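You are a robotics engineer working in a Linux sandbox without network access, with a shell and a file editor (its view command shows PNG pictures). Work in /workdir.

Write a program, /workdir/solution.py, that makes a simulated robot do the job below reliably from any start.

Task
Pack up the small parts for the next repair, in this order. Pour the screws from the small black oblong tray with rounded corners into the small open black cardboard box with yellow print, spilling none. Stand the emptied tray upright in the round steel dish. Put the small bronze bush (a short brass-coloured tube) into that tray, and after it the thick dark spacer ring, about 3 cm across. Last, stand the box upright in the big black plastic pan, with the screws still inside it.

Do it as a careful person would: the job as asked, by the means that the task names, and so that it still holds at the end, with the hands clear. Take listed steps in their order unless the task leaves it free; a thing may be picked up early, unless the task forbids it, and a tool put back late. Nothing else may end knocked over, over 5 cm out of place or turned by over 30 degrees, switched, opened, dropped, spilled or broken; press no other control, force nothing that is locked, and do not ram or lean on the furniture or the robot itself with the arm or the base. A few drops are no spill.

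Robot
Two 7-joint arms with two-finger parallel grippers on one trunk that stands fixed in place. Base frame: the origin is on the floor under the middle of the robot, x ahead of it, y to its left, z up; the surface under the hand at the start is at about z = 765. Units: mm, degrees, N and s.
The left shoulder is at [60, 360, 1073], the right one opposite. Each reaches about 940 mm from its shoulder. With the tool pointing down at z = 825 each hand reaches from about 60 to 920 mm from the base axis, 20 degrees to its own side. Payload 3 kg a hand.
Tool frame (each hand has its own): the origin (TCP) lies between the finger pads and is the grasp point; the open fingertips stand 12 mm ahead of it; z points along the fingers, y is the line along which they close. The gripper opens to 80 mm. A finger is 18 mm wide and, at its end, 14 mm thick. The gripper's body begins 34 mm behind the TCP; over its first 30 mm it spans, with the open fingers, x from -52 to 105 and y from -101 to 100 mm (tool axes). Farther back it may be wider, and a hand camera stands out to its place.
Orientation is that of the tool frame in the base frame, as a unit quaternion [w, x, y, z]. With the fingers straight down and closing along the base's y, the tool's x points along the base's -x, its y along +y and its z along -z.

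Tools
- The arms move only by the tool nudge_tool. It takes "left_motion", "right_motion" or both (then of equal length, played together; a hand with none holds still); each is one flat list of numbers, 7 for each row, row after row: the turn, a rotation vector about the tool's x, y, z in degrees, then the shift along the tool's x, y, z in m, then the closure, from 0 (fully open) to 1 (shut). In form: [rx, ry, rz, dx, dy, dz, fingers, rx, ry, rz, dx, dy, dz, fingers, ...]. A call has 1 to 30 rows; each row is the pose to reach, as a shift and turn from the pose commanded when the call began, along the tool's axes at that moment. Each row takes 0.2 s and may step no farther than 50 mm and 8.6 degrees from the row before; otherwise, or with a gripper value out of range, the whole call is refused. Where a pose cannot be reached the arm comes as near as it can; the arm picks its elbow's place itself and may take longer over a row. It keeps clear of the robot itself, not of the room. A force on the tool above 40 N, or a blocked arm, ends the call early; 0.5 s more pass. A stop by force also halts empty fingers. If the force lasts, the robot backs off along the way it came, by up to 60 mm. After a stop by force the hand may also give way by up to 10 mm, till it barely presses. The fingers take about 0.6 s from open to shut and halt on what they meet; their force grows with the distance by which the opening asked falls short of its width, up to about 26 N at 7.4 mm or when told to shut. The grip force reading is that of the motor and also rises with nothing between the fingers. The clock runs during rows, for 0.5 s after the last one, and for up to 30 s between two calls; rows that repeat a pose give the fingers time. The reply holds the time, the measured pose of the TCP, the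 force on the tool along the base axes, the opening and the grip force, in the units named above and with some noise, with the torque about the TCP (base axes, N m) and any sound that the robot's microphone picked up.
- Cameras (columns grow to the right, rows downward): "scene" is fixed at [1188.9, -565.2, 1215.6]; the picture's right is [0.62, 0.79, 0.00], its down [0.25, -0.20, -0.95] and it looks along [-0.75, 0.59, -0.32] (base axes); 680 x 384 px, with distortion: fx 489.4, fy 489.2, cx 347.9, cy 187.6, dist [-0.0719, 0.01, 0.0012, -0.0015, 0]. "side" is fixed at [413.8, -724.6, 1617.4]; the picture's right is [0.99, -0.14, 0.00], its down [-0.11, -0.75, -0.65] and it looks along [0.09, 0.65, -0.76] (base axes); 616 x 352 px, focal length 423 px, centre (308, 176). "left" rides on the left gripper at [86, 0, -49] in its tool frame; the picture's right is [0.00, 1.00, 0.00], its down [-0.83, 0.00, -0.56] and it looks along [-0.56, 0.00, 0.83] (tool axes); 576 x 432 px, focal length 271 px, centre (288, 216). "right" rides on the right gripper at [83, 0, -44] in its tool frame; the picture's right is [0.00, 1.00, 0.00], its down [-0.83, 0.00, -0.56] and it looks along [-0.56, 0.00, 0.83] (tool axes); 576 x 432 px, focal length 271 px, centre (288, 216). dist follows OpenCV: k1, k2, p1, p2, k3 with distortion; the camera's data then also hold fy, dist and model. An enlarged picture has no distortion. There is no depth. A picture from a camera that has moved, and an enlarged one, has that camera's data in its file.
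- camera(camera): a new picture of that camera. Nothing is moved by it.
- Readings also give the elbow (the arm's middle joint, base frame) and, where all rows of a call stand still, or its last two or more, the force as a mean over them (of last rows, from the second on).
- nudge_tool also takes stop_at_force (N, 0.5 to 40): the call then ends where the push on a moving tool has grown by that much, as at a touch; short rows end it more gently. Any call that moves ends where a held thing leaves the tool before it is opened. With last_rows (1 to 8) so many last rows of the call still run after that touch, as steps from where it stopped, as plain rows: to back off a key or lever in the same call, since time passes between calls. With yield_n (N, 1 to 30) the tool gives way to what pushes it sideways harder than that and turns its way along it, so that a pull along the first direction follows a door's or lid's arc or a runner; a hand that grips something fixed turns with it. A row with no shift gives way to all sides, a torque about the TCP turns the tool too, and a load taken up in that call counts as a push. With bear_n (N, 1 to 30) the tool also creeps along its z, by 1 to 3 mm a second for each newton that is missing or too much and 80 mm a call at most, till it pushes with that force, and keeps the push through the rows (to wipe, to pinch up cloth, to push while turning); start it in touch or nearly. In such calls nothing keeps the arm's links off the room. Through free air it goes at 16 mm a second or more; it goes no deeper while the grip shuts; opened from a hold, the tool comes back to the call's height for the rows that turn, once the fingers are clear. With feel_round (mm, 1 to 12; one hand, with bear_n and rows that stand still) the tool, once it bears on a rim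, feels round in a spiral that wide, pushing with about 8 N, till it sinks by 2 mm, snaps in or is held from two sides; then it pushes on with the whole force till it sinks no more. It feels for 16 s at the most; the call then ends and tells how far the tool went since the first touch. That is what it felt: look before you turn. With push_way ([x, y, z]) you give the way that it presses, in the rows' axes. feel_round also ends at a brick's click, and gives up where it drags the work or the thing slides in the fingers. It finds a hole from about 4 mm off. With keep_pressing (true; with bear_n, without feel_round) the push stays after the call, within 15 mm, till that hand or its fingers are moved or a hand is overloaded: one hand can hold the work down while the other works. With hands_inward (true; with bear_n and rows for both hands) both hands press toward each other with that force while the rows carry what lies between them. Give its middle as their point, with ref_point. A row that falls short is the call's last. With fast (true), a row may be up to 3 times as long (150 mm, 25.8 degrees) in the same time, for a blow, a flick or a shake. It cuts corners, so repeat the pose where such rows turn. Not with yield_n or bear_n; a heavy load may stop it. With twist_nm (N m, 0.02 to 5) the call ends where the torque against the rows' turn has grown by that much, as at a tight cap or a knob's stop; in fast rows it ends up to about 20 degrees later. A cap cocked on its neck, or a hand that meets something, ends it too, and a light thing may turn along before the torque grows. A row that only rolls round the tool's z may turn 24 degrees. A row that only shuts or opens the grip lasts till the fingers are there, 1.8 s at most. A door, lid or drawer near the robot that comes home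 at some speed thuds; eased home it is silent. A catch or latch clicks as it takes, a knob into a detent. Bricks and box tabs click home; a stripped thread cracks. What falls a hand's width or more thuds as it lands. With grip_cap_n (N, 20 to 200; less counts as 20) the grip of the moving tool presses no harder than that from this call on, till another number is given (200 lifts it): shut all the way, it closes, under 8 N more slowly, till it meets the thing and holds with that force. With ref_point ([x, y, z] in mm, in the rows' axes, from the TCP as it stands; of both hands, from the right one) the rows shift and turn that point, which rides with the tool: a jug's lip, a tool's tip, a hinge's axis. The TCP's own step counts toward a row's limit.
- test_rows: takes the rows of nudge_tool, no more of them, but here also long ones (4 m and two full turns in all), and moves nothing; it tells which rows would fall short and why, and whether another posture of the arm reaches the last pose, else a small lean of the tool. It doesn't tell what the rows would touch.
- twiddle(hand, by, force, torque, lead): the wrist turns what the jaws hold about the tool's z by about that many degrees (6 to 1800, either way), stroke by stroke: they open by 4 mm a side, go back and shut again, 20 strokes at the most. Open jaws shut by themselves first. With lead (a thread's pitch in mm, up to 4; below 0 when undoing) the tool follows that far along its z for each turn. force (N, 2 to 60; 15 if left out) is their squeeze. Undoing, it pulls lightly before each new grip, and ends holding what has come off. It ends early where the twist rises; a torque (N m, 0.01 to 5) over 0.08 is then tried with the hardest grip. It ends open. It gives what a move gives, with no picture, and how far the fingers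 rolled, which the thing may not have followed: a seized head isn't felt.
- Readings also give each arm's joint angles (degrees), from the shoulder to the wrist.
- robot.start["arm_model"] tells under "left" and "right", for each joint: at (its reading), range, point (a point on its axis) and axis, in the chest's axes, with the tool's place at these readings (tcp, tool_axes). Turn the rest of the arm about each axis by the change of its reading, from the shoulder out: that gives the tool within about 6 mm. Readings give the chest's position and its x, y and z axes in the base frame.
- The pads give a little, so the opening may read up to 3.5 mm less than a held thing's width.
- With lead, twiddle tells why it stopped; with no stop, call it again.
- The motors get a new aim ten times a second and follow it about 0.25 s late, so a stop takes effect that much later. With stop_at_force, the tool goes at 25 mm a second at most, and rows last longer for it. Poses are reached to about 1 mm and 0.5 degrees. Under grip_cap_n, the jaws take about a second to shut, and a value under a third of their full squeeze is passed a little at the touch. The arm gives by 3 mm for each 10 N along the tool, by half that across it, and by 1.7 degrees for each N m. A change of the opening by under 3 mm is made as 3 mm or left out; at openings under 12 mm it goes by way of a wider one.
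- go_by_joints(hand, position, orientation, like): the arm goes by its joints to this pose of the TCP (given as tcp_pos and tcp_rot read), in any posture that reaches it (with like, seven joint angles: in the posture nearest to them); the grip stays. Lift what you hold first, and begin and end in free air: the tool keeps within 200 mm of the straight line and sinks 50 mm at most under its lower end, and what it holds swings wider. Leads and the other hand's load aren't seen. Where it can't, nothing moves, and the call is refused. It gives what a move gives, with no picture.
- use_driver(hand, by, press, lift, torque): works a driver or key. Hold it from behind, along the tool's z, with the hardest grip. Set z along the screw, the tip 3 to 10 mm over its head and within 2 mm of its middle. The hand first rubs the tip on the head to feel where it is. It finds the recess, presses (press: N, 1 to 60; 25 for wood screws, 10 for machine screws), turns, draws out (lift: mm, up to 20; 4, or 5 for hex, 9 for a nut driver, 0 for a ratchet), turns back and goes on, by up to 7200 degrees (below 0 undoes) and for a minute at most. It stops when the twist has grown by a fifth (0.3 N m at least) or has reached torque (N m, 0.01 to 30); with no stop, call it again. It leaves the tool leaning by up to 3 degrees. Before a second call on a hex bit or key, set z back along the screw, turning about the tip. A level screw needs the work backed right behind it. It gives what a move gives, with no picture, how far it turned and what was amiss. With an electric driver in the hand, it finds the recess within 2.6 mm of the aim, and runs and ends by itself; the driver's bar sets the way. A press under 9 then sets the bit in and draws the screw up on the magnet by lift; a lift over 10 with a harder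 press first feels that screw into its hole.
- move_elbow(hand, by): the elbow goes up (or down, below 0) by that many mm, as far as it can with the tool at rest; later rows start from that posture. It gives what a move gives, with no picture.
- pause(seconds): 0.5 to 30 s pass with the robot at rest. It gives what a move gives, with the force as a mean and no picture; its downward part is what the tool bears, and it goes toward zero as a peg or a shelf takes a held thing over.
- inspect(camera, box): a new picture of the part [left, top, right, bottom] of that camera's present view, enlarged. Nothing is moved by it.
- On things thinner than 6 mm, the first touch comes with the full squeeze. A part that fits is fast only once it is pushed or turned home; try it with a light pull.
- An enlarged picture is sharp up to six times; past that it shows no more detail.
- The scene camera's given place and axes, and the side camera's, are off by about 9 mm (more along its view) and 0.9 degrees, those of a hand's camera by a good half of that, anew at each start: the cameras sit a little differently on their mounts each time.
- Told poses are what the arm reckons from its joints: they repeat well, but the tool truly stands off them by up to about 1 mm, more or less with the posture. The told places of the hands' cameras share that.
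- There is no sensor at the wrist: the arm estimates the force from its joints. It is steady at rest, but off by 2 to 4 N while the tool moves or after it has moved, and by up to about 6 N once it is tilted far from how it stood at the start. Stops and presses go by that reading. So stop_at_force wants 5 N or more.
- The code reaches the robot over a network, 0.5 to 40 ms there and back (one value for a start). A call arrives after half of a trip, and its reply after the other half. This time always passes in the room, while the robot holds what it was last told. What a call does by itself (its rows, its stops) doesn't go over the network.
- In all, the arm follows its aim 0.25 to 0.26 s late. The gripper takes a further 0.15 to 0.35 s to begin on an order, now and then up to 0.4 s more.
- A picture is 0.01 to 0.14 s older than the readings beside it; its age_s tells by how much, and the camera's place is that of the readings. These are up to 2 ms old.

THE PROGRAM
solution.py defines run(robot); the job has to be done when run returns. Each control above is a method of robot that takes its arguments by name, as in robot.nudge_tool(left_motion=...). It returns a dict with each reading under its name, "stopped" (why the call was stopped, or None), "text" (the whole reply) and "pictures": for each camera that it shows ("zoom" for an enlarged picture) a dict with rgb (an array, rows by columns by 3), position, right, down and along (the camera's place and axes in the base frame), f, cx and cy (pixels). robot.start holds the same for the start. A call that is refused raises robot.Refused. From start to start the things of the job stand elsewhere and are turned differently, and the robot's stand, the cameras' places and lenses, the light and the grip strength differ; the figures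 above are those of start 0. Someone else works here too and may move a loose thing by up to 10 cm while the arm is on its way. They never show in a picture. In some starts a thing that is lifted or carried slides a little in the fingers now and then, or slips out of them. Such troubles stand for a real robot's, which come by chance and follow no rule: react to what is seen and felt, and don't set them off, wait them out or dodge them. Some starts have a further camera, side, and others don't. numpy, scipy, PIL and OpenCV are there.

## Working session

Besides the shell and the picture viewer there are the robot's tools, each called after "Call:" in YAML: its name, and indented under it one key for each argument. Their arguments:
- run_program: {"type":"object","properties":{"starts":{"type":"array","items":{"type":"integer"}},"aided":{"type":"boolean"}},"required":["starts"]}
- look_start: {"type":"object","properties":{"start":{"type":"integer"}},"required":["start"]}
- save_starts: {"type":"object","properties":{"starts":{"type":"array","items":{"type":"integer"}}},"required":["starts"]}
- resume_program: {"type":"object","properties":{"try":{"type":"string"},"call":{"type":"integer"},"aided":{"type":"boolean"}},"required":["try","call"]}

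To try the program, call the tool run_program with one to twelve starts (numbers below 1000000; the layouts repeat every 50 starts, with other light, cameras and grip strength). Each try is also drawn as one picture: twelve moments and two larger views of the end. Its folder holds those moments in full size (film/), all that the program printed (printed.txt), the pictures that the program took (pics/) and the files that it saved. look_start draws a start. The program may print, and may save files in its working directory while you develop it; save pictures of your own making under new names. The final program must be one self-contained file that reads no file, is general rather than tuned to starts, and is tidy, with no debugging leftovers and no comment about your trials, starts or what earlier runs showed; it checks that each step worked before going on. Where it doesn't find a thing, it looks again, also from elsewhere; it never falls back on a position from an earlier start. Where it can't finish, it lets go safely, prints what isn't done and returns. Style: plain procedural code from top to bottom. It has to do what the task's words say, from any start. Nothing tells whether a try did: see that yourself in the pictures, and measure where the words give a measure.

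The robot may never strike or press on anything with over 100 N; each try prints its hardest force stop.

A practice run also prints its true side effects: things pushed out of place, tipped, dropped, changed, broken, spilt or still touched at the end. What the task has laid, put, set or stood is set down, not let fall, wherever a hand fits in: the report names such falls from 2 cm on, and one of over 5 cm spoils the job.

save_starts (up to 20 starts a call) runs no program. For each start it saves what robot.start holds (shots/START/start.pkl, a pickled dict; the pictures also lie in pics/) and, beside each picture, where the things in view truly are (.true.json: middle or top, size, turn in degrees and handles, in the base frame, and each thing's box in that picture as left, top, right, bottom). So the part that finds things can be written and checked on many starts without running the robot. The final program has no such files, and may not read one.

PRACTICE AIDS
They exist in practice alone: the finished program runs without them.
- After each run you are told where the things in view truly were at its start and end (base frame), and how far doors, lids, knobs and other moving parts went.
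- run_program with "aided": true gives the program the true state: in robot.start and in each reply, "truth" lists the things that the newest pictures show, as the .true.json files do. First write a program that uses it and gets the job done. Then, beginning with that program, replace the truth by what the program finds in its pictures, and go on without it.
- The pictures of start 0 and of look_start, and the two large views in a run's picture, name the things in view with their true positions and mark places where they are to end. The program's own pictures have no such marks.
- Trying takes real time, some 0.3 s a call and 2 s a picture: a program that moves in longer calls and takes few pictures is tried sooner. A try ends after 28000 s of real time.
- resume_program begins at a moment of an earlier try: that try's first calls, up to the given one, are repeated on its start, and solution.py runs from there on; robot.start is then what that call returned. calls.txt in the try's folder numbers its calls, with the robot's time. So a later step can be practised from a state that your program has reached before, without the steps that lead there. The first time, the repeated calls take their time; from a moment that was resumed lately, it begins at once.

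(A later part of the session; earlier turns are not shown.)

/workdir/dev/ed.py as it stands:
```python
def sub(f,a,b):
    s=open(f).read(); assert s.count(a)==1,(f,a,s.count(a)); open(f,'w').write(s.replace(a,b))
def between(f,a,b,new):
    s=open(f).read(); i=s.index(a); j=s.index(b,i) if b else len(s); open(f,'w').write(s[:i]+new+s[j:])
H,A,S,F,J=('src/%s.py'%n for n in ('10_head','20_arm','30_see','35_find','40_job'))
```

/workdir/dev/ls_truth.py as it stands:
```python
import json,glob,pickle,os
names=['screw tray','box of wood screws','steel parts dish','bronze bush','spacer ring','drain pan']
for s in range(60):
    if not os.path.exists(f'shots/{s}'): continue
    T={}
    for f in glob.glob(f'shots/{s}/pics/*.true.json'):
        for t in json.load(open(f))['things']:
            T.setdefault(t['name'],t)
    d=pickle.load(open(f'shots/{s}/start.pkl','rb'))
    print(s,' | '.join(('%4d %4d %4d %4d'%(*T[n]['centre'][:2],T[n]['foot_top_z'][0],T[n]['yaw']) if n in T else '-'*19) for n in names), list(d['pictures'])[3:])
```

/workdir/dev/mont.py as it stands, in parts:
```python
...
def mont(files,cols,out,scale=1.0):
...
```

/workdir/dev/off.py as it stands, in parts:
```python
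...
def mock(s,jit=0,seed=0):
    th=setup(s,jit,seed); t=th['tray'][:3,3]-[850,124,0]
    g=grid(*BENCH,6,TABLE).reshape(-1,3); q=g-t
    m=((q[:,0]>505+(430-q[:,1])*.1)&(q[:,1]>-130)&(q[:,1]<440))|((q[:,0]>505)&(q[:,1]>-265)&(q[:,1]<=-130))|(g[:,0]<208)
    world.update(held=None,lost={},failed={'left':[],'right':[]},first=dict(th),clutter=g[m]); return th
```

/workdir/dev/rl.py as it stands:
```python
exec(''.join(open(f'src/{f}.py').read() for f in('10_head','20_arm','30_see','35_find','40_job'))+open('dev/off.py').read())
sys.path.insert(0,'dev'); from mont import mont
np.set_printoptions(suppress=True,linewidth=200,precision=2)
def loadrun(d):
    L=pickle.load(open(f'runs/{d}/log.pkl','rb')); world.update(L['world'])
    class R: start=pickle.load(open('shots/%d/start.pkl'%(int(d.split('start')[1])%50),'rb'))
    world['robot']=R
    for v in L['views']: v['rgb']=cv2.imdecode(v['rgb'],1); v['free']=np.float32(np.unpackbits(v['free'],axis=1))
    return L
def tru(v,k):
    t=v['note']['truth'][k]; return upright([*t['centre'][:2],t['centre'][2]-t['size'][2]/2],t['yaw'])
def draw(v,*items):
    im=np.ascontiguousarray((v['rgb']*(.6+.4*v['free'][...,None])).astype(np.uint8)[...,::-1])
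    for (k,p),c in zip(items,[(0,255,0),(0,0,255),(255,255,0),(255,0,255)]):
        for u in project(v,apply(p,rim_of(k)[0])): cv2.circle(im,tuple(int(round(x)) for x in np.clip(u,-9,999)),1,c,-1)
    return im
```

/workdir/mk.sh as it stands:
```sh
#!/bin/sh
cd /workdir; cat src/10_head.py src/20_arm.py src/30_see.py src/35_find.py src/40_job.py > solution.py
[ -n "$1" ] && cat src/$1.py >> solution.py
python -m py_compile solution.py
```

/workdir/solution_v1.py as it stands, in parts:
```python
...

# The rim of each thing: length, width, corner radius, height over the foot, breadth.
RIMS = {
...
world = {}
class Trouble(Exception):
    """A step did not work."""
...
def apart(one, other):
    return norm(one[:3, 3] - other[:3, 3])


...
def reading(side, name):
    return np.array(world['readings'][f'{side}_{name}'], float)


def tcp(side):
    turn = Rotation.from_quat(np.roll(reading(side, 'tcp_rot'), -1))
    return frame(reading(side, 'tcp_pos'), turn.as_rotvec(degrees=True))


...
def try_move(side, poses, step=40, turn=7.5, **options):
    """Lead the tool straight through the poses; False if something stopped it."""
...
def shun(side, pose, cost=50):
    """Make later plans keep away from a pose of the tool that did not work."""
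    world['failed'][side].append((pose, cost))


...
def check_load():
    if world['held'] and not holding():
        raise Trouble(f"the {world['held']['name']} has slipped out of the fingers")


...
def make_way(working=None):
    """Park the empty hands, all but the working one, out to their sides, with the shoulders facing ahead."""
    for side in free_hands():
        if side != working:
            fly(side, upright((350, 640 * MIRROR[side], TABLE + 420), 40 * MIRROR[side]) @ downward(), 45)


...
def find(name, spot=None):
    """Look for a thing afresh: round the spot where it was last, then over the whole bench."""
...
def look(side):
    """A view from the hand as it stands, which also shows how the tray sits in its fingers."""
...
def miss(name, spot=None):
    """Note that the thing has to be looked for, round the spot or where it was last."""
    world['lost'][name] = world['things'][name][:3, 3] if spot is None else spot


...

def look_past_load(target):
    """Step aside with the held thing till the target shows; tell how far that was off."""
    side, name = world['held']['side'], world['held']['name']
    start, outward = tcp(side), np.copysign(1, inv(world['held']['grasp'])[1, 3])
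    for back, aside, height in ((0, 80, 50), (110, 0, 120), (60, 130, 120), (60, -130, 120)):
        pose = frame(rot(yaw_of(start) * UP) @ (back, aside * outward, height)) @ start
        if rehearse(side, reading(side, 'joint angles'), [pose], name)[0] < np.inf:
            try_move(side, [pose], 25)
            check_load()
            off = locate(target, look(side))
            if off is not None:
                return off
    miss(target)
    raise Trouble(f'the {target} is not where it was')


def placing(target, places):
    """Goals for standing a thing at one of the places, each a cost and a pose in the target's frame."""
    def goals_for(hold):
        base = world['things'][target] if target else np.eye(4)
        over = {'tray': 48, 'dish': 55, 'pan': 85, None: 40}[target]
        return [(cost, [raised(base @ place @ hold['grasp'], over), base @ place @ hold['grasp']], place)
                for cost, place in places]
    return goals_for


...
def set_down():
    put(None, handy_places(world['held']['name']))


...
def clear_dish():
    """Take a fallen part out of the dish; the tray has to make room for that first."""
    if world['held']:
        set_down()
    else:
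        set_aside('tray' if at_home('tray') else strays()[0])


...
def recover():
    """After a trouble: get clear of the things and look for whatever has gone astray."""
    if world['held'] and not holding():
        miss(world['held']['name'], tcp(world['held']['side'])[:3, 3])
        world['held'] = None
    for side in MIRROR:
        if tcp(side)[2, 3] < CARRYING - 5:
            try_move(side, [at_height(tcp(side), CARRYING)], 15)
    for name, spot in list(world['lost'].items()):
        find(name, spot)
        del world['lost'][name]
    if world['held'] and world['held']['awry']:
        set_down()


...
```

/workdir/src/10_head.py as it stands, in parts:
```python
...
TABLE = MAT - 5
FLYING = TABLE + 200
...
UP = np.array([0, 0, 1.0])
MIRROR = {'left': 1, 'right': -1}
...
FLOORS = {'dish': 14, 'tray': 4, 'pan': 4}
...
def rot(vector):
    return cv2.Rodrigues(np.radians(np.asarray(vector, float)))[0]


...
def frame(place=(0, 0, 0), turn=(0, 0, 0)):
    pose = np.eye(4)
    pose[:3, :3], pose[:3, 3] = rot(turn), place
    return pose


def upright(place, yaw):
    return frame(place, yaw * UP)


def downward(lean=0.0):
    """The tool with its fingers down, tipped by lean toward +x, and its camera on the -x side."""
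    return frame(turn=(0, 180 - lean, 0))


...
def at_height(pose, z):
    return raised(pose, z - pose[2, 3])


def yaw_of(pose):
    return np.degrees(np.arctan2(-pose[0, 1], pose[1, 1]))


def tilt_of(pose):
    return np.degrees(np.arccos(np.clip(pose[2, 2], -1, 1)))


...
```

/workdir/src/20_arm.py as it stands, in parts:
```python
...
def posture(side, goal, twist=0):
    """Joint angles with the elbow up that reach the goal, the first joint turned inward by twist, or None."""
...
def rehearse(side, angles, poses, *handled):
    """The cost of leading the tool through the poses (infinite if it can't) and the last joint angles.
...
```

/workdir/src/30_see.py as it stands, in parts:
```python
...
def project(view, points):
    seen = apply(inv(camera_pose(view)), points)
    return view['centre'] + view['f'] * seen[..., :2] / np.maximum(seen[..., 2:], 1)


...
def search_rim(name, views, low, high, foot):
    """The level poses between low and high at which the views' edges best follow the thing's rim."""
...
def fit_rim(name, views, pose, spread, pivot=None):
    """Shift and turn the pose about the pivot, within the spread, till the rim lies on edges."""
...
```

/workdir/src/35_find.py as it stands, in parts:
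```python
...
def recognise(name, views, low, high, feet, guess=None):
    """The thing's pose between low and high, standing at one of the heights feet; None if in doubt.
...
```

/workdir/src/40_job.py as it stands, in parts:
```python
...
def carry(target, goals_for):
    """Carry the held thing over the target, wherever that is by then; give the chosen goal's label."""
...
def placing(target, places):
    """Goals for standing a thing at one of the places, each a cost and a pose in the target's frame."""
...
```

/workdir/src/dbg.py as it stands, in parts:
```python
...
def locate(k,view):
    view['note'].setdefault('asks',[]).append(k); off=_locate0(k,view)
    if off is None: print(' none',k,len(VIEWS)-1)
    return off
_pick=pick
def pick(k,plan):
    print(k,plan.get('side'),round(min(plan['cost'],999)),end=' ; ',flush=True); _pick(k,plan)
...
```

```bash
cd /workdir && cat > dev/aside.py <<'E'
exec(open('dev/rl.py').read())
from collections import Counter
OLD=((0, 80, 50), (110, 0, 120), (60, 130, 120), (60, -130, 120))
NEW=((-40, 0, 100), (-70, 120, 100), (-70, -120, 100))
def places(): return [(abs(skew) / 3 + abs(x) / 2, upright((x, 0, FLOORS['pan']), turn + skew)) for x, skew in ((0, 0), (0, -15), (0, 15), (-22, 0), (22, 0)) for turn in (0, 180)]
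for s in map(int,sys.argv[1:]):
    mock(s); out=[]
    for side in MIRROR:
      for lean in (25,12,0):
        grasp=frame(41*UP)@downward(-lean)
        for cost,poses,place in placing('pan',places()[:2])({'grasp':grasp}):
            a=posture(side,at_height(poses[0],FLYING))
            if a is None: continue
            c,a=rehearse(side,a,poses[::-1],'box')
            if c>150: continue
            start=poses[0]
            ok=[rehearse(side,a,[frame(rot(yaw_of(start)*UP)@np.array(o,float))@start],'box')[0]<np.inf for o in OLD+NEW]
            out.append('%s%d:%s'%(side[0],lean,''.join('+' if k else '.' for k in ok)))
    print(s,' '.join(out))
E
python dev/aside.py 41 0 5 12 28 37 42 45
```

```text
41 l0:....... l0:....+++ r25:.+.++.+ r25:+++.++. r12:.+.++.+ r12:+++.++.
0 l25:+++++.. l12:+...+++ l0:++..+++ r25:+++++.+ r12:.++++.+
5 r25:+++++++ r12:+++++++ r0:+++++.+
12 r25:.+.++.+ r25:+++.++. r12:.+.++.+ r12:+++.++. r0:.+.++.+ r0:+++.++.
28 l12:....+.+ l0:+...+++ r25:.++++.+ r12:.+.++.+
37 
42 r25:+++++++ r12:+++++.+
45 r25:+++++.+ r25:++++++. r12:.+.++.+ r12:++++++. r0:.+.++.+ r0:+++.++.
```

```bash
cd /workdir && python - <<'E'
exec(open('dev/ed.py').read())
between(J,'def look_past_load','def placing','''def look_past_load(target):
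    """Step aside with the held thing till the target shows, or look with the free hand; tell how far it was off."""
    side, name, before = world['held']['side'], world['held']['name'], world['things'][target]
    start, outward = tcp(side), np.copysign(1, inv(world['held']['grasp'])[1, 3])
    for ahead, aside, height in SIDESTEPS:
        pose = frame(rot(yaw_of(start) * UP) @ (ahead, aside * outward, height)) @ start
        if rehearse(side, reading(side, 'joint angles'), [pose], name)[0] < np.inf:
            try_move(side, [pose], 25)
            check_load()
            off = locate(target, look(side))
            if off is not None:
                return off
    off = apart(find(target, before[:3, 3]), before)
    make_way()
    return off


''')
sub(H,'''# The rim of each thing''','''# Where a loaded hand steps to see past its load: ahead, aside, up.
SIDESTEPS = ((0, 80, 50), (110, 0, 120), (60, 130, 120), (60, -130, 120), (-70, 120, 100), (-70, -120, 100),
             (-40, 0, 100))

# The rim of each thing''')
sub(J,'''    if off is None:
        miss(name)
        raise Trouble(f'the {name} is not where it should be')''','''    if off is None:
        shun(side, tcp(side), 15)
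        miss(name)
        raise Trouble(f'the {name} is not where it should be')''')
sub(J,'''    if world['held'] and world['held']['awry']:
        set_down()''','''    if world['held']:
        make_way()
        if world['held']['awry']:
            set_down()''')
E
cat src/dbg.py > src/exp3.py; cat >> src/exp3.py <<'E'
_lpl=look_past_load
def look_past_load(t):
    n=len(VIEWS); off=_lpl(t); print(' past',t,round(off,1),'views',len(VIEWS)-n); return off
E
./mk.sh exp3
```

```text
(no output)
```

Call:
run_program:
  starts: [141]
  aided: true

```text
start 141: the program ran to its end; ended at 300 s after 175 calls; force stops 0; side effects: none; picture: runs/028_start141/film.png
truly, at the start (base frame, mm): screw tray middle [850.0, 74.0, 776.0], turned -28.0 degrees; box of wood screws middle [386.0, -159.0, 786.0], turned -160.0 degrees; screw middle [838.0, 72.0, 772.0], turned -4.0 degrees; steel parts dish middle [419.0, 6.0, 781.0], turned -86.0 degrees; bronze bush middle [307.0, -76.0, 769.0], turned 41.0 degrees; spacer ring middle [301.0, 305.0, 766.0], turned 2.0 degrees; drain pan middle [377.0, -358.0, 789.0], turned 90.0 degrees; compressor shaft middle [576.0, 304.0, 878.0], turned to -0.0 degrees (shut 0.0, open 360.0); compressor middle [580.0, 311.0, 820.0], turned -90.0 degrees; cold chisel middle [629.0, 234.0, 770.0], turned 1.0 degrees; short socket middle [715.0, 211.0, 776.0], turned 5.0 degrees; 8 mm spanner middle [661.0, 174.0, 767.0], turned 147.0 degrees; hook pick middle [597.0, 169.0, 769.0], turned -32.0 degrees; socket wrench middle [534.0, 200.0, 768.0], turned 4.0 degrees; circlip middle [752.0, 203.0, 766.0], turned -150.0 degrees; clutch plate middle [744.0, 337.0, 775.0], turned -80.0 degrees
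truly, at the end (base frame, mm): screw tray middle [420.0, 5.0, 785.0], turned 39.0 degrees; box of wood screws middle [377.0, -355.0, 790.0], turned -89.0 degrees; screw middle [401.0, -349.0, 770.0], turned -118.0 degrees; screw middle [401.0, -360.0, 770.0], turned 10.0 degrees; screw middle [387.0, -350.0, 770.0], turned 12.0 degrees; screw middle [362.0, -365.0, 770.0], turned -155.0 degrees; steel parts dish middle [419.0, 6.0, 781.0], turned -86.0 degrees; bronze bush middle [447.0, 26.0, 787.0], turned 163.0 degrees; spacer ring middle [414.0, -1.0, 784.0], turned -29.0 degrees; drain pan middle [377.0, -358.0, 789.0], turned 91.0 degrees
truly, parts that move: compressor shaft turns from 0 (shut) to 360 (open) degrees: -0 at the start, -0 to -0 on the way, -0 at the end; puller left jaw turns from -8 (shut) to 30 (open) degrees: -0 at the start, -0 to -0 on the way, 0 at the end; puller tip slides from -50 (shut) to 20 (open) mm: -0 at the start, -0 to -0 on the way, -0 at the end; puller screw turns from 0 (shut) to 360 (open) degrees: -0 at the start, -0 to -0 on the way, -0 at the end; long nose pliers handle turns from 0 (shut) to 32 (open) degrees: 0 at the start, 0 to 0 on the way, 0 at the end; puller right jaw turns from -8 (shut) to 30 (open) degrees: -0 at the start, -0 to -0 on the way, 0 at the end; pulley bearing turns from 0 (shut) to 360 (open) degrees: -0 at the start, -0 to -0 on the way, -0 at the end; straight circlip pliers handle turns from 0 (shut) to 32 (open) degrees: 0 at the start, 0 to 0 on the way, 0 at the end
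box right 190 ; tray left 178 ; bush left 15 ; ring right 13 ; box left 23 ; The job is done.
END (1, 1, 25, 0) (34, -1, 13, 0) (-8, -1, 10, 0) (3, 0, 30, 0)
```

```bash
cd /workdir && cp src/exp3.py src/exp4.py && cat >> src/exp4.py <<'E'
_locate1=locate
def locate(k,view):
    if traceback.extract_stack()[-2].name=='carry': return None
    return _locate1(k,view)
_survey=survey
def survey():
    global SIDESTEPS
    _survey()
    SIDESTEPS=SIDESTEPS[4:] if world['things']['pan'][1,3]>-400 else ()
    print('sidesteps',len(SIDESTEPS))
E
./mk.sh exp4; python dev/ls_truth.py 2>/dev/null | sed -n '42,50p' | cut -c1-200
```

```text
41  850   74  765  -28 |  386 -159  760 -161 |  419    6  760  -86 |  307  -76  760   41 |  301  305  760    2 |  377 -358  760   90 ['side']
42  900   74  765  -28 |  398 -224  760 -118 |  384  172  760   86 |  481 -118  760  147 |  409  313  760   66 |  345 -431  760   11 ['side']
43  850   24  765  -28 |  405 -130  760  -90 |  427   29  760   98 |  394  164  760 -101 |  423  380  760   25 |  353 -297  760    6 ['side']
44  850   24  765  -28 |  267 -175  760  -79 |  298   91  760   -6 |  311  -54  760   -5 |  385  374  760   19 |  312 -496  760  -88 ['side']
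45  850  124  765  -28 |  385  -77  760   66 |  327  143  760  -20 |  245  -30  760    6 |  311  272  760   93 |  438 -372  760   91 ['side']
46  850   24  765  -28 |  321 -131  760  157 |  303  158  760 -120 |  456   -8  760 -128 |  361  373  760  172 |  341 -433  760 -149 ['side']
47  900   74  765  -28 |  470  -56  760  -83 |  342  165  760  -20 |  410   41  760  -64 |  297  464  760  -62 |  413 -373  760  -26 ['side']
48  850  124  765  -28 |  419 -167  760   76 |  352  208  760   35 |  222  -40  760   68 |  294  394  760   84 |  430 -407  760   14 ['side']
49  900  124  765  -28 |  487  -48  760    3 |  361  354  760 -129 |  280  108  760  125 |  465  549  760   47 |  508 -382  760   32 ['side']
```

Call:
run_program:
  starts: [141,142,139,140]
  aided: true

```text
start 141: the program ran to its end; ended at 331 s after 196 calls; force stops 0; side effects: none; picture: runs/029_start141/film.png
truly, at the start (base frame, mm): screw tray middle [850.0, 74.0, 776.0], turned -28.0 degrees; box of wood screws middle [386.0, -159.0, 786.0], turned -160.0 degrees; screw middle [838.0, 72.0, 772.0], turned -4.0 degrees; steel parts dish middle [419.0, 6.0, 781.0], turned -86.0 degrees; bronze bush middle [307.0, -76.0, 769.0], turned 41.0 degrees; spacer ring middle [301.0, 305.0, 766.0], turned 2.0 degrees; drain pan middle [377.0, -358.0, 789.0], turned 90.0 degrees; compressor shaft middle [576.0, 304.0, 878.0], turned to -0.0 degrees (shut 0.0, open 360.0); compressor middle [580.0, 311.0, 820.0], turned -90.0 degrees; cold chisel middle [629.0, 234.0, 770.0], turned 1.0 degrees; short socket middle [715.0, 211.0, 776.0], turned 5.0 degrees; 8 mm spanner middle [661.0, 174.0, 767.0], turned 147.0 degrees; hook pick middle [597.0, 169.0, 769.0], turned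 -32.0 degrees; socket wrench middle [534.0, 200.0, 768.0], turned 4.0 degrees; circlip middle [752.0, 203.0, 766.0], turned -150.0 degrees; clutch plate middle [744.0, 337.0, 775.0], turned -80.0 degrees
truly, at the end (base frame, mm): screw tray middle [421.0, 4.0, 785.0], turned 99.0 degrees; box of wood screws middle [378.0, -354.0, 790.0], turned -89.0 degrees; screw middle [383.0, -350.0, 774.0], turned -143.0 degrees; screw middle [398.0, -372.0, 770.0], turned -28.0 degrees; screw middle [396.0, -347.0, 770.0], turned 16.0 degrees; screw middle [405.0, -358.0, 770.0], turned -58.0 degrees; steel parts dish middle [419.0, 6.0, 781.0], turned -86.0 degrees; bronze bush middle [426.0, -30.0, 787.0], turned 42.0 degrees; spacer ring middle [420.0, 13.0, 784.0], turned 21.0 degrees; drain pan middle [377.0, -358.0, 789.0], turned 91.0 degrees
truly, parts that move: compressor shaft turns from 0 (shut) to 360 (open) degrees: -0 at the start, -0 to -0 on the way, -0 at the end; puller left jaw turns from -8 (shut) to 30 (open) degrees: -0 at the start, -0 to 0.3 on the way, 0.3 at the end; puller tip slides from -50 (shut) to 20 (open) mm: -0 at the start, -0 to -0 on the way, 0 at the end; puller screw turns from 0 (shut) to 360 (open) degrees: -0 at the start, -0 to -0 on the way, 0 at the end; long nose pliers handle turns from 0 (shut) to 32 (open) degrees: 0 at the start, 0 to 0 on the way, 0 at the end; puller right jaw turns from -8 (shut) to 30 (open) degrees: -0 at the start, -0 to 0.3 on the way, 0.3 at the end; pulley bearing turns from 0 (shut) to 360 (open) degrees: -0 at the start, -0 to -0 on the way, -0 at the end; straight circlip pliers handle turns from 0 (shut) to 32 (open) degrees: 0 at the start, 0 to 0 on the way, 0 at the end
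sidesteps 3
box right 186 ; tray left 180 ;  past box 0.8 views 1
 past dish 1.2 views 1
bush left 15 ;  past tray 2.2 views 1
ring right 13 ;  past tray 0.4 views 1
box left 23 ;  past pan 1.4 views 1
The job is done.
END (2, 2, 25, 0) (-34, 0, 13, 0) (9, 0, 10, 0) (4, -1, 30, 0)

start 142: the program ran to its end; ended at 648 s after 715 calls; force stops 0; side effects: none; picture: runs/029_start142/film.png
truly, at the start (base frame, mm): screw tray middle [900.0, 74.0, 776.0], turned -28.0 degrees; box of wood screws middle [398.0, -224.0, 786.0], turned -118.0 degrees; screw middle [875.0, 92.0, 772.0], turned 76.0 degrees; screw middle [888.0, 72.0, 772.0], turned -4.0 degrees; screw middle [908.0, 80.0, 772.0], turned 146.0 degrees; screw middle [924.0, 59.0, 772.0], turned 46.0 degrees; steel parts dish middle [384.0, 172.0, 781.0], turned 86.0 degrees; bronze bush middle [481.0, -118.0, 769.0], turned 147.0 degrees; spacer ring middle [409.0, 313.0, 766.0], turned 66.0 degrees; drain pan middle [345.0, -431.0, 789.0], turned 11.0 degrees; compressor shaft middle [626.0, 304.0, 878.0], turned to -0.0 degrees (shut 0.0, open 360.0); socket wrench middle [584.0, 200.0, 768.0], turned 4.0 degrees; compressor middle [630.0, 311.0, 820.0], turned -90.0 degrees; hook pick middle [647.0, 169.0, 769.0], turned -32.0 degrees; cold chisel middle [679.0, 234.0, 770.0], turned 1.0 degrees; 8 mm spanner middle [711.0, 174.0, 767.0], turned 147.0 degrees
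truly, at the end (base frame, mm): screw tray middle [444.0, 1.0, 771.0], turned -180.0 degrees; box of wood screws middle [401.0, -121.0, 786.0], turned 180.0 degrees; screw middle [395.0, -106.0, 766.0], turned -85.0 degrees; screw middle [369.0, -105.0, 766.0], turned 104.0 degrees; steel parts dish middle [384.0, 172.0, 781.0], turned 86.0 degrees; bronze bush middle [481.0, -118.0, 769.0], turned 147.0 degrees; spacer ring middle [409.0, 313.0, 766.0], turned 66.0 degrees; drain pan middle [345.0, -431.0, 789.0], turned 11.0 degrees
truly, parts that move: compressor shaft turns from 0 (shut) to 360 (open) degrees: -0 at the start, -0 to -0 on the way, -0 at the end; puller left jaw turns from -8 (shut) to 30 (open) degrees: -0 at the start, -0 to 0.5 on the way, 0.5 at the end; long nose pliers handle turns from 0 (shut) to 32 (open) degrees: 0 at the start, 0 to 0 on the way, 0 at the end; puller right jaw turns from -8 (shut) to 30 (open) degrees: -0 at the start, -0 to 0.2 on the way, 0.2 at the end; puller tip slides from -50 (shut) to 20 (open) mm: -0 at the start, -0 to -0 on the way, 0 at the end; puller screw turns from 0 (shut) to 360 (open) degrees: -0 at the start, -0 to -0 on the way, 0 at the end
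sidesteps 0
box left 84 ; tray left 82 ;  err tray locate [1.1 3.1 0. ] tilt 0 0
 err tray locate [1.3 3.1 0. ] tilt 0 0
Trouble: the box is nowhere to be seen.
Trouble: the box is nowhere to be seen.
Trouble: the box is nowhere to be seen.
 past box 4.1 views 1
Trouble: the dish is nowhere to be seen.
Trouble: the dish is nowhere to be seen.
Trouble: the dish is nowhere to be seen.
Trouble: the dish is nowhere to be seen.
Trouble: the dish is nowhere to be seen.
Trouble: the dish is nowhere to be seen.
Trouble: the dish is nowhere to be seen.
Trouble: the dish is nowhere to be seen.
Trouble: the dish is nowhere to be seen.
Trouble: the dish is nowhere to be seen.
 REACH left hand would fall short: row 4, 5, 6, 7, 8, 9 (row 4: the arm would meet the other arm; short by 7.0 mm and 0.0 degrees; another posture of the arm reaches the last pose) None
Not done: stand the tray in the dish; put the bush into the tray; put the ring into the tray; stand the box in the pan.
END (-166, -72, 11, 0) (-37, 119, 9, 0) (35, -312, 6, 0) (114, 294, 26, 0)

start 139: the program ran to its end; ended at 628 s after 522 calls; force stops 0; side effects: none; picture: runs/029_start139/film.png
truly, at the start (base frame, mm): screw tray middle [850.0, 24.0, 776.0], turned -28.0 degrees; box of wood screws middle [405.0, -82.0, 786.0], turned 1.0 degrees; screw middle [838.0, 22.0, 772.0], turned -4.0 degrees; screw middle [874.0, 9.0, 772.0], turned 46.0 degrees; steel parts dish middle [298.0, 113.0, 781.0], turned 98.0 degrees; bronze bush middle [337.0, -1.0, 769.0], turned 113.0 degrees; spacer ring middle [273.0, 301.0, 766.0], turned 132.0 degrees; drain pan middle [305.0, -450.0, 789.0], turned 40.0 degrees; compressor shaft middle [576.0, 254.0, 878.0], turned to -0.0 degrees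 (shut 0.0, open 360.0); compressor middle [580.0, 261.0, 820.0], turned -90.0 degrees; screwdriver middle [670.0, -151.0, 778.0], turned 17.0 degrees; socket wrench middle [534.0, 150.0, 768.0], turned 4.0 degrees; cold chisel middle [629.0, 183.0, 770.0], turned 1.0 degrees; long nose pliers handle middle [682.0, -178.0, 770.0], turned to 0.0 degrees (shut 0.0, open 32.0); long nose pliers middle [695.0, -191.0, 770.0], turned 14.0 degrees; hook pick middle [597.0, 119.0, 769.0], turned -32.0 degrees
truly, at the end (base frame, mm): screw tray middle [278.0, -180.0, 771.0], turned -82.0 degrees; box of wood screws middle [405.0, -82.0, 786.0], turned 1.0 degrees; screw middle [277.0, -149.0, 767.0], turned 22.0 degrees; screw middle [270.0, -170.0, 767.0], turned -58.0 degrees; screw middle [288.0, -182.0, 767.0], turned 93.0 degrees; screw middle [281.0, -208.0, 767.0], turned -8.0 degrees; steel parts dish middle [298.0, 113.0, 781.0], turned 98.0 degrees; bronze bush middle [337.0, -1.0, 769.0], turned 113.0 degrees; spacer ring middle [273.0, 301.0, 766.0], turned 132.0 degrees; drain pan middle [305.0, -450.0, 789.0], turned 40.0 degrees
truly, parts that move: compressor shaft turns from 0 (shut) to 360 (open) degrees: -0 at the start, -0 to -0 on the way, -0 at the end; long nose pliers handle turns from 0 (shut) to 32 (open) degrees: 0 at the start, 0 to 0 on the way, 0 at the end; puller left jaw turns from -8 (shut) to 30 (open) degrees: -0 at the start, -0 to -0 on the way, 0 at the end; straight circlip pliers handle turns from 0 (shut) to 32 (open) degrees: 0 at the start, 0 to 0 on the way, 0 at the end; puller tip slides from -50 (shut) to 20 (open) mm: -0 at the start, -0 to -0 on the way, -0 at the end; puller right jaw turns from -8 (shut) to 30 (open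) degrees: -0 at the start, -0 to -0 on the way, 0 at the end; puller screw turns from 0 (shut) to 360 (open) degrees: -0 at the start, -0 to -0 on the way, -0 at the end
sidesteps 0
tray right 37 ;  err tray locate [-1.   2.9  0. ] tilt 0 0
Trouble: the box is nowhere to be seen.
 err box find [-11.3  17.9   0. ] tilt 0 0
 past box 24.5 views 9
Trouble: the box is nowhere to be seen.
Trouble: the box is nowhere to be seen.
Trouble: the box is nowhere to be seen.
Trouble: the box is nowhere to be seen.
Trouble: the box is nowhere to be seen.
Trouble: the box is nowhere to be seen.
Trouble: the box is nowhere to be seen.
Trouble: the box is nowhere to be seen.
Trouble: the box is nowhere to be seen.
 REACH right hand would fall short: row 4, 5, 6, 7, 8, 9 (row 4: the arm would meet the other arm; short by 10.0 mm and 9.0 degrees; another posture of the arm reaches the last pose) None
Not done: pour the screws into the box; stand the tray in the dish; put the bush into the tray; put the ring into the tray; stand the box in the pan.
END (-287, 61, 11, 0) (-169, 83, 9, 0) (-477, 62, 6, 0) (313, 218, 26, 0)

start 140: the program ran to its end; ended at 308 s after 175 calls; force stops 0; side effects: none; picture: runs/029_start140/film.png
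truly, at the start (base frame, mm): screw tray middle [900.0, 174.0, 776.0], turned -28.0 degrees; box of wood screws middle [419.0, -38.0, 786.0], turned 177.0 degrees; screw middle [908.0, 180.0, 772.0], turned 146.0 degrees; steel parts dish middle [460.0, 169.0, 781.0], turned 5.0 degrees; bronze bush middle [268.0, 70.0, 769.0], turned 33.0 degrees; spacer ring middle [288.0, 521.0, 766.0], turned 116.0 degrees; drain pan middle [351.0, -318.0, 789.0], turned 97.0 degrees; compressor shaft middle [626.0, 404.0, 878.0], turned to -0.0 degrees (shut 0.0, open 360.0); compressor middle [630.0, 411.0, 820.0], turned -90.0 degrees; socket wrench middle [584.0, 300.0, 768.0], turned 4.0 degrees; cold chisel middle [679.0, 333.0, 770.0], turned 1.0 degrees; hook pick middle [647.0, 269.0, 769.0], turned -32.0 degrees; 8 mm spanner middle [711.0, 274.0, 767.0], turned 147.0 degrees; extension bar middle [664.0, 144.0, 770.0], turned -164.0 degrees; short socket middle [765.0, 311.0, 776.0], turned 5.0 degrees
truly, at the end (base frame, mm): screw tray middle [458.0, 170.0, 785.0], turned 121.0 degrees; box of wood screws middle [350.0, -317.0, 790.0], turned 98.0 degrees; screw middle [373.0, -289.0, 770.0], turned 111.0 degrees; screw middle [377.0, -305.0, 770.0], turned 80.0 degrees; screw middle [359.0, -308.0, 770.0], turned 0.0 degrees; screw middle [367.0, -316.0, 770.0], turned 6.0 degrees; steel parts dish middle [460.0, 169.0, 781.0], turned 5.0 degrees; bronze bush middle [441.0, 200.0, 787.0], turned -3.0 degrees; spacer ring middle [463.0, 162.0, 784.0], turned 109.0 degrees; drain pan middle [351.0, -318.0, 789.0], turned 97.0 degrees
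truly, parts that move: compressor shaft turns from 0 (shut) to 360 (open) degrees: -0 at the start, -0 to -0 on the way, -0 at the end; puller tip slides from -50 (shut) to 20 (open) mm: -0 at the start, -0 to -0 on the way, -0 at the end; puller right jaw turns from -8 (shut) to 30 (open) degrees: -0 at the start, -0 to -0 on the way, -0 at the end; puller left jaw turns from -8 (shut) to 30 (open) degrees: -0 at the start, -0 to -0 on the way, -0 at the end; puller screw turns from 0 (shut) to 360 (open) degrees: -0 at the start, -0 to -0 on the way, -0 at the end; long nose pliers handle turns from 0 (shut) to 32 (open) degrees: 0 at the start, 0 to 0 on the way, 0 at the end; pulley bearing turns from 0 (shut) to 360 (open) degrees: -0 at the start, -0 to -0 on the way, -0 at the end; straight circlip pliers handle turns from 0 (shut) to 32 (open) degrees: 0 at the start, 0 to 0 on the way, 0 at the end
sidesteps 3
tray left 214 ;  past box 2.5 views 1
 past dish 0.5 views 1
bush right 13 ;  past tray 1.9 views 1
ring left 49 ;  past tray 2.2 views 1
box left 19 ;  past pan 2.0 views 1
The job is done.
END (-2, 1, 25, 0) (34, -1, 13, 0) (-9, 0, 10, 0) (1, 1, 30, 0)
```

```bash
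cd /workdir && python - <<'E'
exec(open('dev/rl.py').read())
L=loadrun('029_start139'); V=[v for v in L['views'] if 'find' in v['note']['by']]
print(len(V),[v['note']['by'][-2] for v in V[:12]])
ims=[cv2.resize(draw(v,('box',tru(v,'box'))),None,fx=.7,fy=.7) for v in V[:9]]
mont(ims,3,'/tmp/b.png')
E
```

```text
126 ['find', 'find', 'find', 'find', 'find', 'find', 'find', 'find', 'find', 'find', 'find', 'find']
```

View /tmp/b.png

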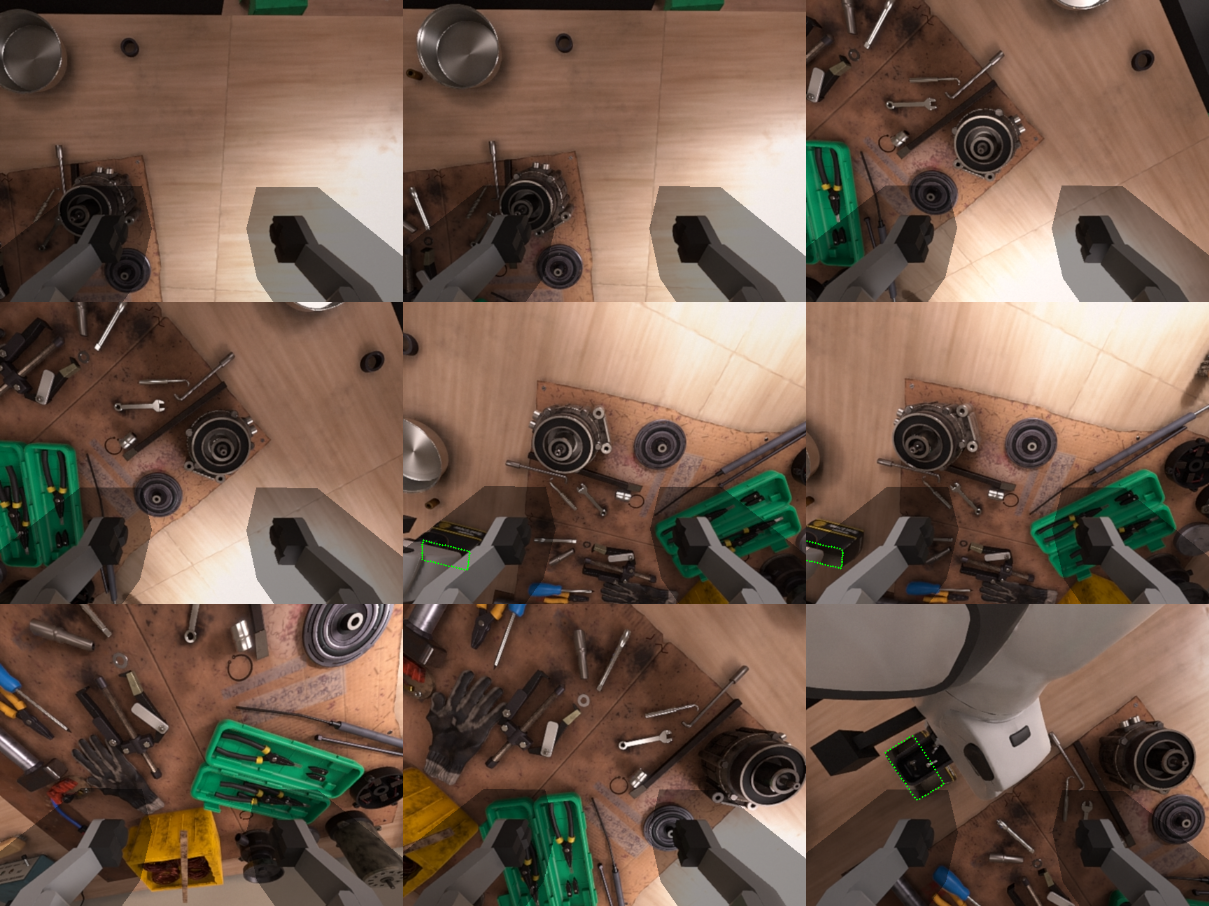

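```bash
cd /workdir && python - <<'E'
exec(open('dev/ed.py').read())
sub(J,'''    off = apart(find(target, before[:3, 3]), before)
    make_way()
    return off
''','''    carry(None, out_of_the_way)
    off = apart(find(target, before[:3, 3]), before)
    make_way()
    return off


def out_of_the_way(hold):
    """Goals for holding a thing up on the hand's own side."""
    place = (380, 620 * MIRROR[hold['side']], TABLE + 320)
    return [(0, [upright(place, yaw) @ hold['grasp']], None) for yaw in range(0, 360, 30)]
''')
E
sed -i "s/SIDESTEPS=SIDESTEPS\[4:\] if .*/SIDESTEPS=()/" src/exp4.py; ./mk.sh exp4
```

```text
(no output)
```

Call:
run_program:
  starts: [142,139]
  aided: true

```text
start 142: the program ran to its end; ended at 461 s after 238 calls; force stops 0; side effects: none; picture: runs/030_start142/film.png
truly, at the start (base frame, mm): screw tray middle [900.0, 74.0, 776.0], turned -28.0 degrees; box of wood screws middle [398.0, -224.0, 786.0], turned -118.0 degrees; screw middle [875.0, 92.0, 772.0], turned 76.0 degrees; screw middle [888.0, 72.0, 772.0], turned -4.0 degrees; screw middle [908.0, 80.0, 772.0], turned 146.0 degrees; screw middle [924.0, 59.0, 772.0], turned 46.0 degrees; steel parts dish middle [384.0, 172.0, 781.0], turned 86.0 degrees; bronze bush middle [481.0, -118.0, 769.0], turned 147.0 degrees; spacer ring middle [409.0, 313.0, 766.0], turned 66.0 degrees; drain pan middle [345.0, -431.0, 789.0], turned 11.0 degrees; compressor shaft middle [626.0, 304.0, 878.0], turned to -0.0 degrees (shut 0.0, open 360.0); socket wrench middle [584.0, 200.0, 768.0], turned 4.0 degrees; compressor middle [630.0, 311.0, 820.0], turned -90.0 degrees; hook pick middle [647.0, 169.0, 769.0], turned -32.0 degrees; cold chisel middle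 [679.0, 234.0, 770.0], turned 1.0 degrees; 8 mm spanner middle [711.0, 174.0, 767.0], turned 147.0 degrees
truly, at the end (base frame, mm): screw tray middle [385.0, 171.0, 785.0], turned 120.0 degrees; box of wood screws middle [366.0, -426.0, 790.0], turned -168.0 degrees; screw middle [359.0, -420.0, 770.0], turned -87.0 degrees; screw middle [319.0, -408.0, 770.0], turned -172.0 degrees; steel parts dish middle [384.0, 172.0, 781.0], turned 86.0 degrees; bronze bush middle [367.0, 200.0, 787.0], turned 177.0 degrees; spacer ring middle [391.0, 164.0, 784.0], turned -4.0 degrees; drain pan middle [345.0, -431.0, 789.0], turned 11.0 degrees
truly, parts that move: compressor shaft turns from 0 (shut) to 360 (open) degrees: -0 at the start, -0 to -0 on the way, -0 at the end; puller left jaw turns from -8 (shut) to 30 (open) degrees: -0 at the start, -0 to 0.2 on the way, 0.2 at the end; long nose pliers handle turns from 0 (shut) to 32 (open) degrees: 0 at the start, 0 to 0 on the way, 0 at the end; puller right jaw turns from -8 (shut) to 30 (open) degrees: -0 at the start, -0 to 0.1 on the way, 0.1 at the end; puller tip slides from -50 (shut) to 20 (open) mm: -0 at the start, -0 to -0 on the way, 0 at the end; puller screw turns from 0 (shut) to 360 (open) degrees: -0 at the start, -0 to -0 on the way, 0 at the end
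sidesteps 0
box left 93 ; tray left 90 ;  err tray locate [0.9 3.5 0. ] tilt 0 0
 err tray locate [1.4 3.4 0. ] tilt 0 0
 past box 2.0 views 3
 past dish 0.5 views 3
bush right 15 ;  past tray 0.9 views 3
ring right 14 ;  past tray 1.9 views 3
box right 32 ;  past pan 1.9 views 3
The job is done.
END (-1, -1, 25, 0) (34, 1, 13, 0) (-9, -2, 10, 0) (22, 1, 30, 0)

start 139: the program ran to its end; ended at 492 s after 254 calls; force stops 0; side effects: none; picture: runs/030_start139/film.png
truly, at the start (base frame, mm): screw tray middle [850.0, 24.0, 776.0], turned -28.0 degrees; box of wood screws middle [405.0, -82.0, 786.0], turned 1.0 degrees; screw middle [838.0, 22.0, 772.0], turned -4.0 degrees; screw middle [874.0, 9.0, 772.0], turned 46.0 degrees; steel parts dish middle [298.0, 113.0, 781.0], turned 98.0 degrees; bronze bush middle [337.0, -1.0, 769.0], turned 113.0 degrees; spacer ring middle [273.0, 301.0, 766.0], turned 132.0 degrees; drain pan middle [305.0, -450.0, 789.0], turned 40.0 degrees; compressor shaft middle [576.0, 254.0, 878.0], turned to -0.0 degrees (shut 0.0, open 360.0); compressor middle [580.0, 261.0, 820.0], turned -90.0 degrees; screwdriver middle [670.0, -151.0, 778.0], turned 17.0 degrees; socket wrench middle [534.0, 150.0, 768.0], turned 4.0 degrees; cold chisel middle [629.0, 183.0, 770.0], turned 1.0 degrees; long nose pliers handle middle [682.0, -178.0, 770.0], turned to 0.0 degrees (shut 0.0, open 32.0); long nose pliers middle [695.0, -191.0, 770.0], turned 14.0 degrees; hook pick middle [597.0, 119.0, 769.0], turned -32.0 degrees
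truly, at the end (base frame, mm): screw tray middle [301.0, 112.0, 785.0], turned 180.0 degrees; box of wood screws middle [319.0, -438.0, 790.0], turned 40.0 degrees; steel parts dish middle [299.0, 113.0, 781.0], turned 99.0 degrees; bronze bush middle [335.0, 111.0, 787.0], turned 123.0 degrees; spacer ring middle [292.0, 112.0, 784.0], turned -158.0 degrees; drain pan middle [305.0, -450.0, 789.0], turned 40.0 degrees
truly, parts that move: compressor shaft turns from 0 (shut) to 360 (open) degrees: -0 at the start, -0 to -0 on the way, -0 at the end; long nose pliers handle turns from 0 (shut) to 32 (open) degrees: 0 at the start, 0 to 0 on the way, 0 at the end; puller left jaw turns from -8 (shut) to 30 (open) degrees: -0 at the start, -0.2 to -0 on the way, -0.2 at the end; straight circlip pliers handle turns from 0 (shut) to 32 (open) degrees: 0 at the start, 0 to 0 on the way, 0 at the end; puller tip slides from -50 (shut) to 20 (open) mm: -0 at the start, -0 to -0 on the way, -0 at the end; puller right jaw turns from -8 (shut) to 30 (open) degrees: -0 at the start, -0 to -0 on the way, 0 at the end; puller screw turns from 0 (shut) to 360 (open) degrees: -0 at the start, -0 to -0 on the way, -0 at the end
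 err dish survey [-1.2 -2.8  0. ] tilt 0 0
sidesteps 0
tray right 37 ;  err tray locate [-1.  3.  0.] tilt 0 0
 err tray locate [-0.9  3.   0. ] tilt 0 0
 err box find [ 5.   9.4 -5.9] tilt 11 0
 past box 13.6 views 3
 past box 14.2 views 3
 err box find [ 5.1  9.5 -6.2] tilt 11 0
 past box 14.3 views 3
 err box find [ 4.8  9.3 -6.5] tilt 11 0
 past box 0.4 views 3
 err box locate [ 0.4  5.1 -6.5] tilt 0 0
 past dish 1.6 views 3
bush right 31 ;  past tray 1.7 views 3
 err tray locate [-0.5  2.9 -1.2] tilt 0 0
 err tray locate [ 0.   2.8 -1.2] tilt 0 0
ring right 19 ;  past tray 2.4 views 3
 err tray locate [ 3.6 -0.1 -0.4] tilt 0 0
box right 114 ;  err box locate [ 2.2  0.1 -6.5] tilt 0 0
 err box locate [ 2.2  1.  -6.5] tilt 0 0
 past pan 1.0 views 3
 err pan locate [-4.1 -3.9  0.1] tilt 0 0
The job is done.
END (-1, -2, 25, 0) (-34, 1, 13, 0) (9, 0, 10, 0) (18, 0, 30, 0)
```

```bash
cd /workdir && cat > /tmp/t.py <<'E'
exec(open('dev/rl.py').read())
L=loadrun('030_start139'); V=[v for v in L['views'] if 'find' in v['note']['by']][:3]
world['things']=dict(V[0]['note']['things']); T=tru(V[0],'box'); spot=T[:3,3]
feet = [TABLE, TABLE + 8, TABLE + 16, TABLE + 28, TABLE + 42, TABLE + 54]
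p=recognise('box',V,spot[:2]-130,spot[:2]+130,feet); print((p-T)[:3,3],tilt_of(p))
found=sorted((e for f in feet for e in search_rim('box',V,spot[:2]-130,spot[:2]+130,f)),key=lambda e:-e[0])[:6]
for s,q in found:
    a,pa=fit_rim('box',V,q,(2,2,4,5,5,2)); b,pb=fit_rim('box',V,q,(2,2,0,0,0,2))
    print(round(s,3),(q-T)[:3,3],'loose',round(a,3),(pa-T)[:3,3],round(tilt_of(pa)),'level',round(b,3),(pb-T)[:3,3])
print('true',fit_rim('box',V,T,(2,2,0,0,0,2))[0])
ims=[]
for v in V:
    im=draw(v,('box',T),('box',p)); c=project(v,T[:3,3]+[0,0,35]).astype(int); im=cv2.copyMakeBorder(im,90,90,90,90,0)[c[1]:c[1]+180,c[0]:c[0]+180]
    raw=cv2.copyMakeBorder(v['rgb'][...,::-1].copy(),90,90,90,90,0)[c[1]:c[1]+180,c[0]:c[0]+180]
    ims+= [cv2.resize(np.uint8(255*(x/255.)**.6),None,fx=2.2,fy=2.2) for x in (raw,im)]
mont(ims[::2]+ims[1::2],3,'/tmp/b.png')
E
python /tmp/t.py
```

```text
[ 4.99  9.44 -5.94] 10.555213825309652
0.365 [0.67 0.67 0.  ] loose 0.312 [ 4.99  9.44 -5.94] 11 level 0.322 [-0.48 -2.59  0.  ]
0.249 [-4.93 10.    8.  ] loose 0.181 [-7.81  5.89 10.53] 7 level 0.133 [-5.04 10.7   8.  ]
0.246 [-6.8  11.87 16.  ] loose 0.176 [-8.97  7.91 12.59] 6 level 0.164 [-7.54 12.6  16.  ]
0.202 [11.87 13.73 16.  ] loose 0.164 [ 5.99  9.   13.25] 5 level 0.151 [ 9.49 12.93 16.  ]
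0.202 [-18.    -3.07   0.  ] loose 0.21 [-14.15  -3.67   0.79] 1 level 0.201 [-14.26  -2.92   0.  ]
0.199 [-10.53  15.6   28.  ] loose 0.133 [-14.77  15.52  25.16] 7 level 0.101 [-7.95 16.45 28.  ]
true 0.32760591103781017
```

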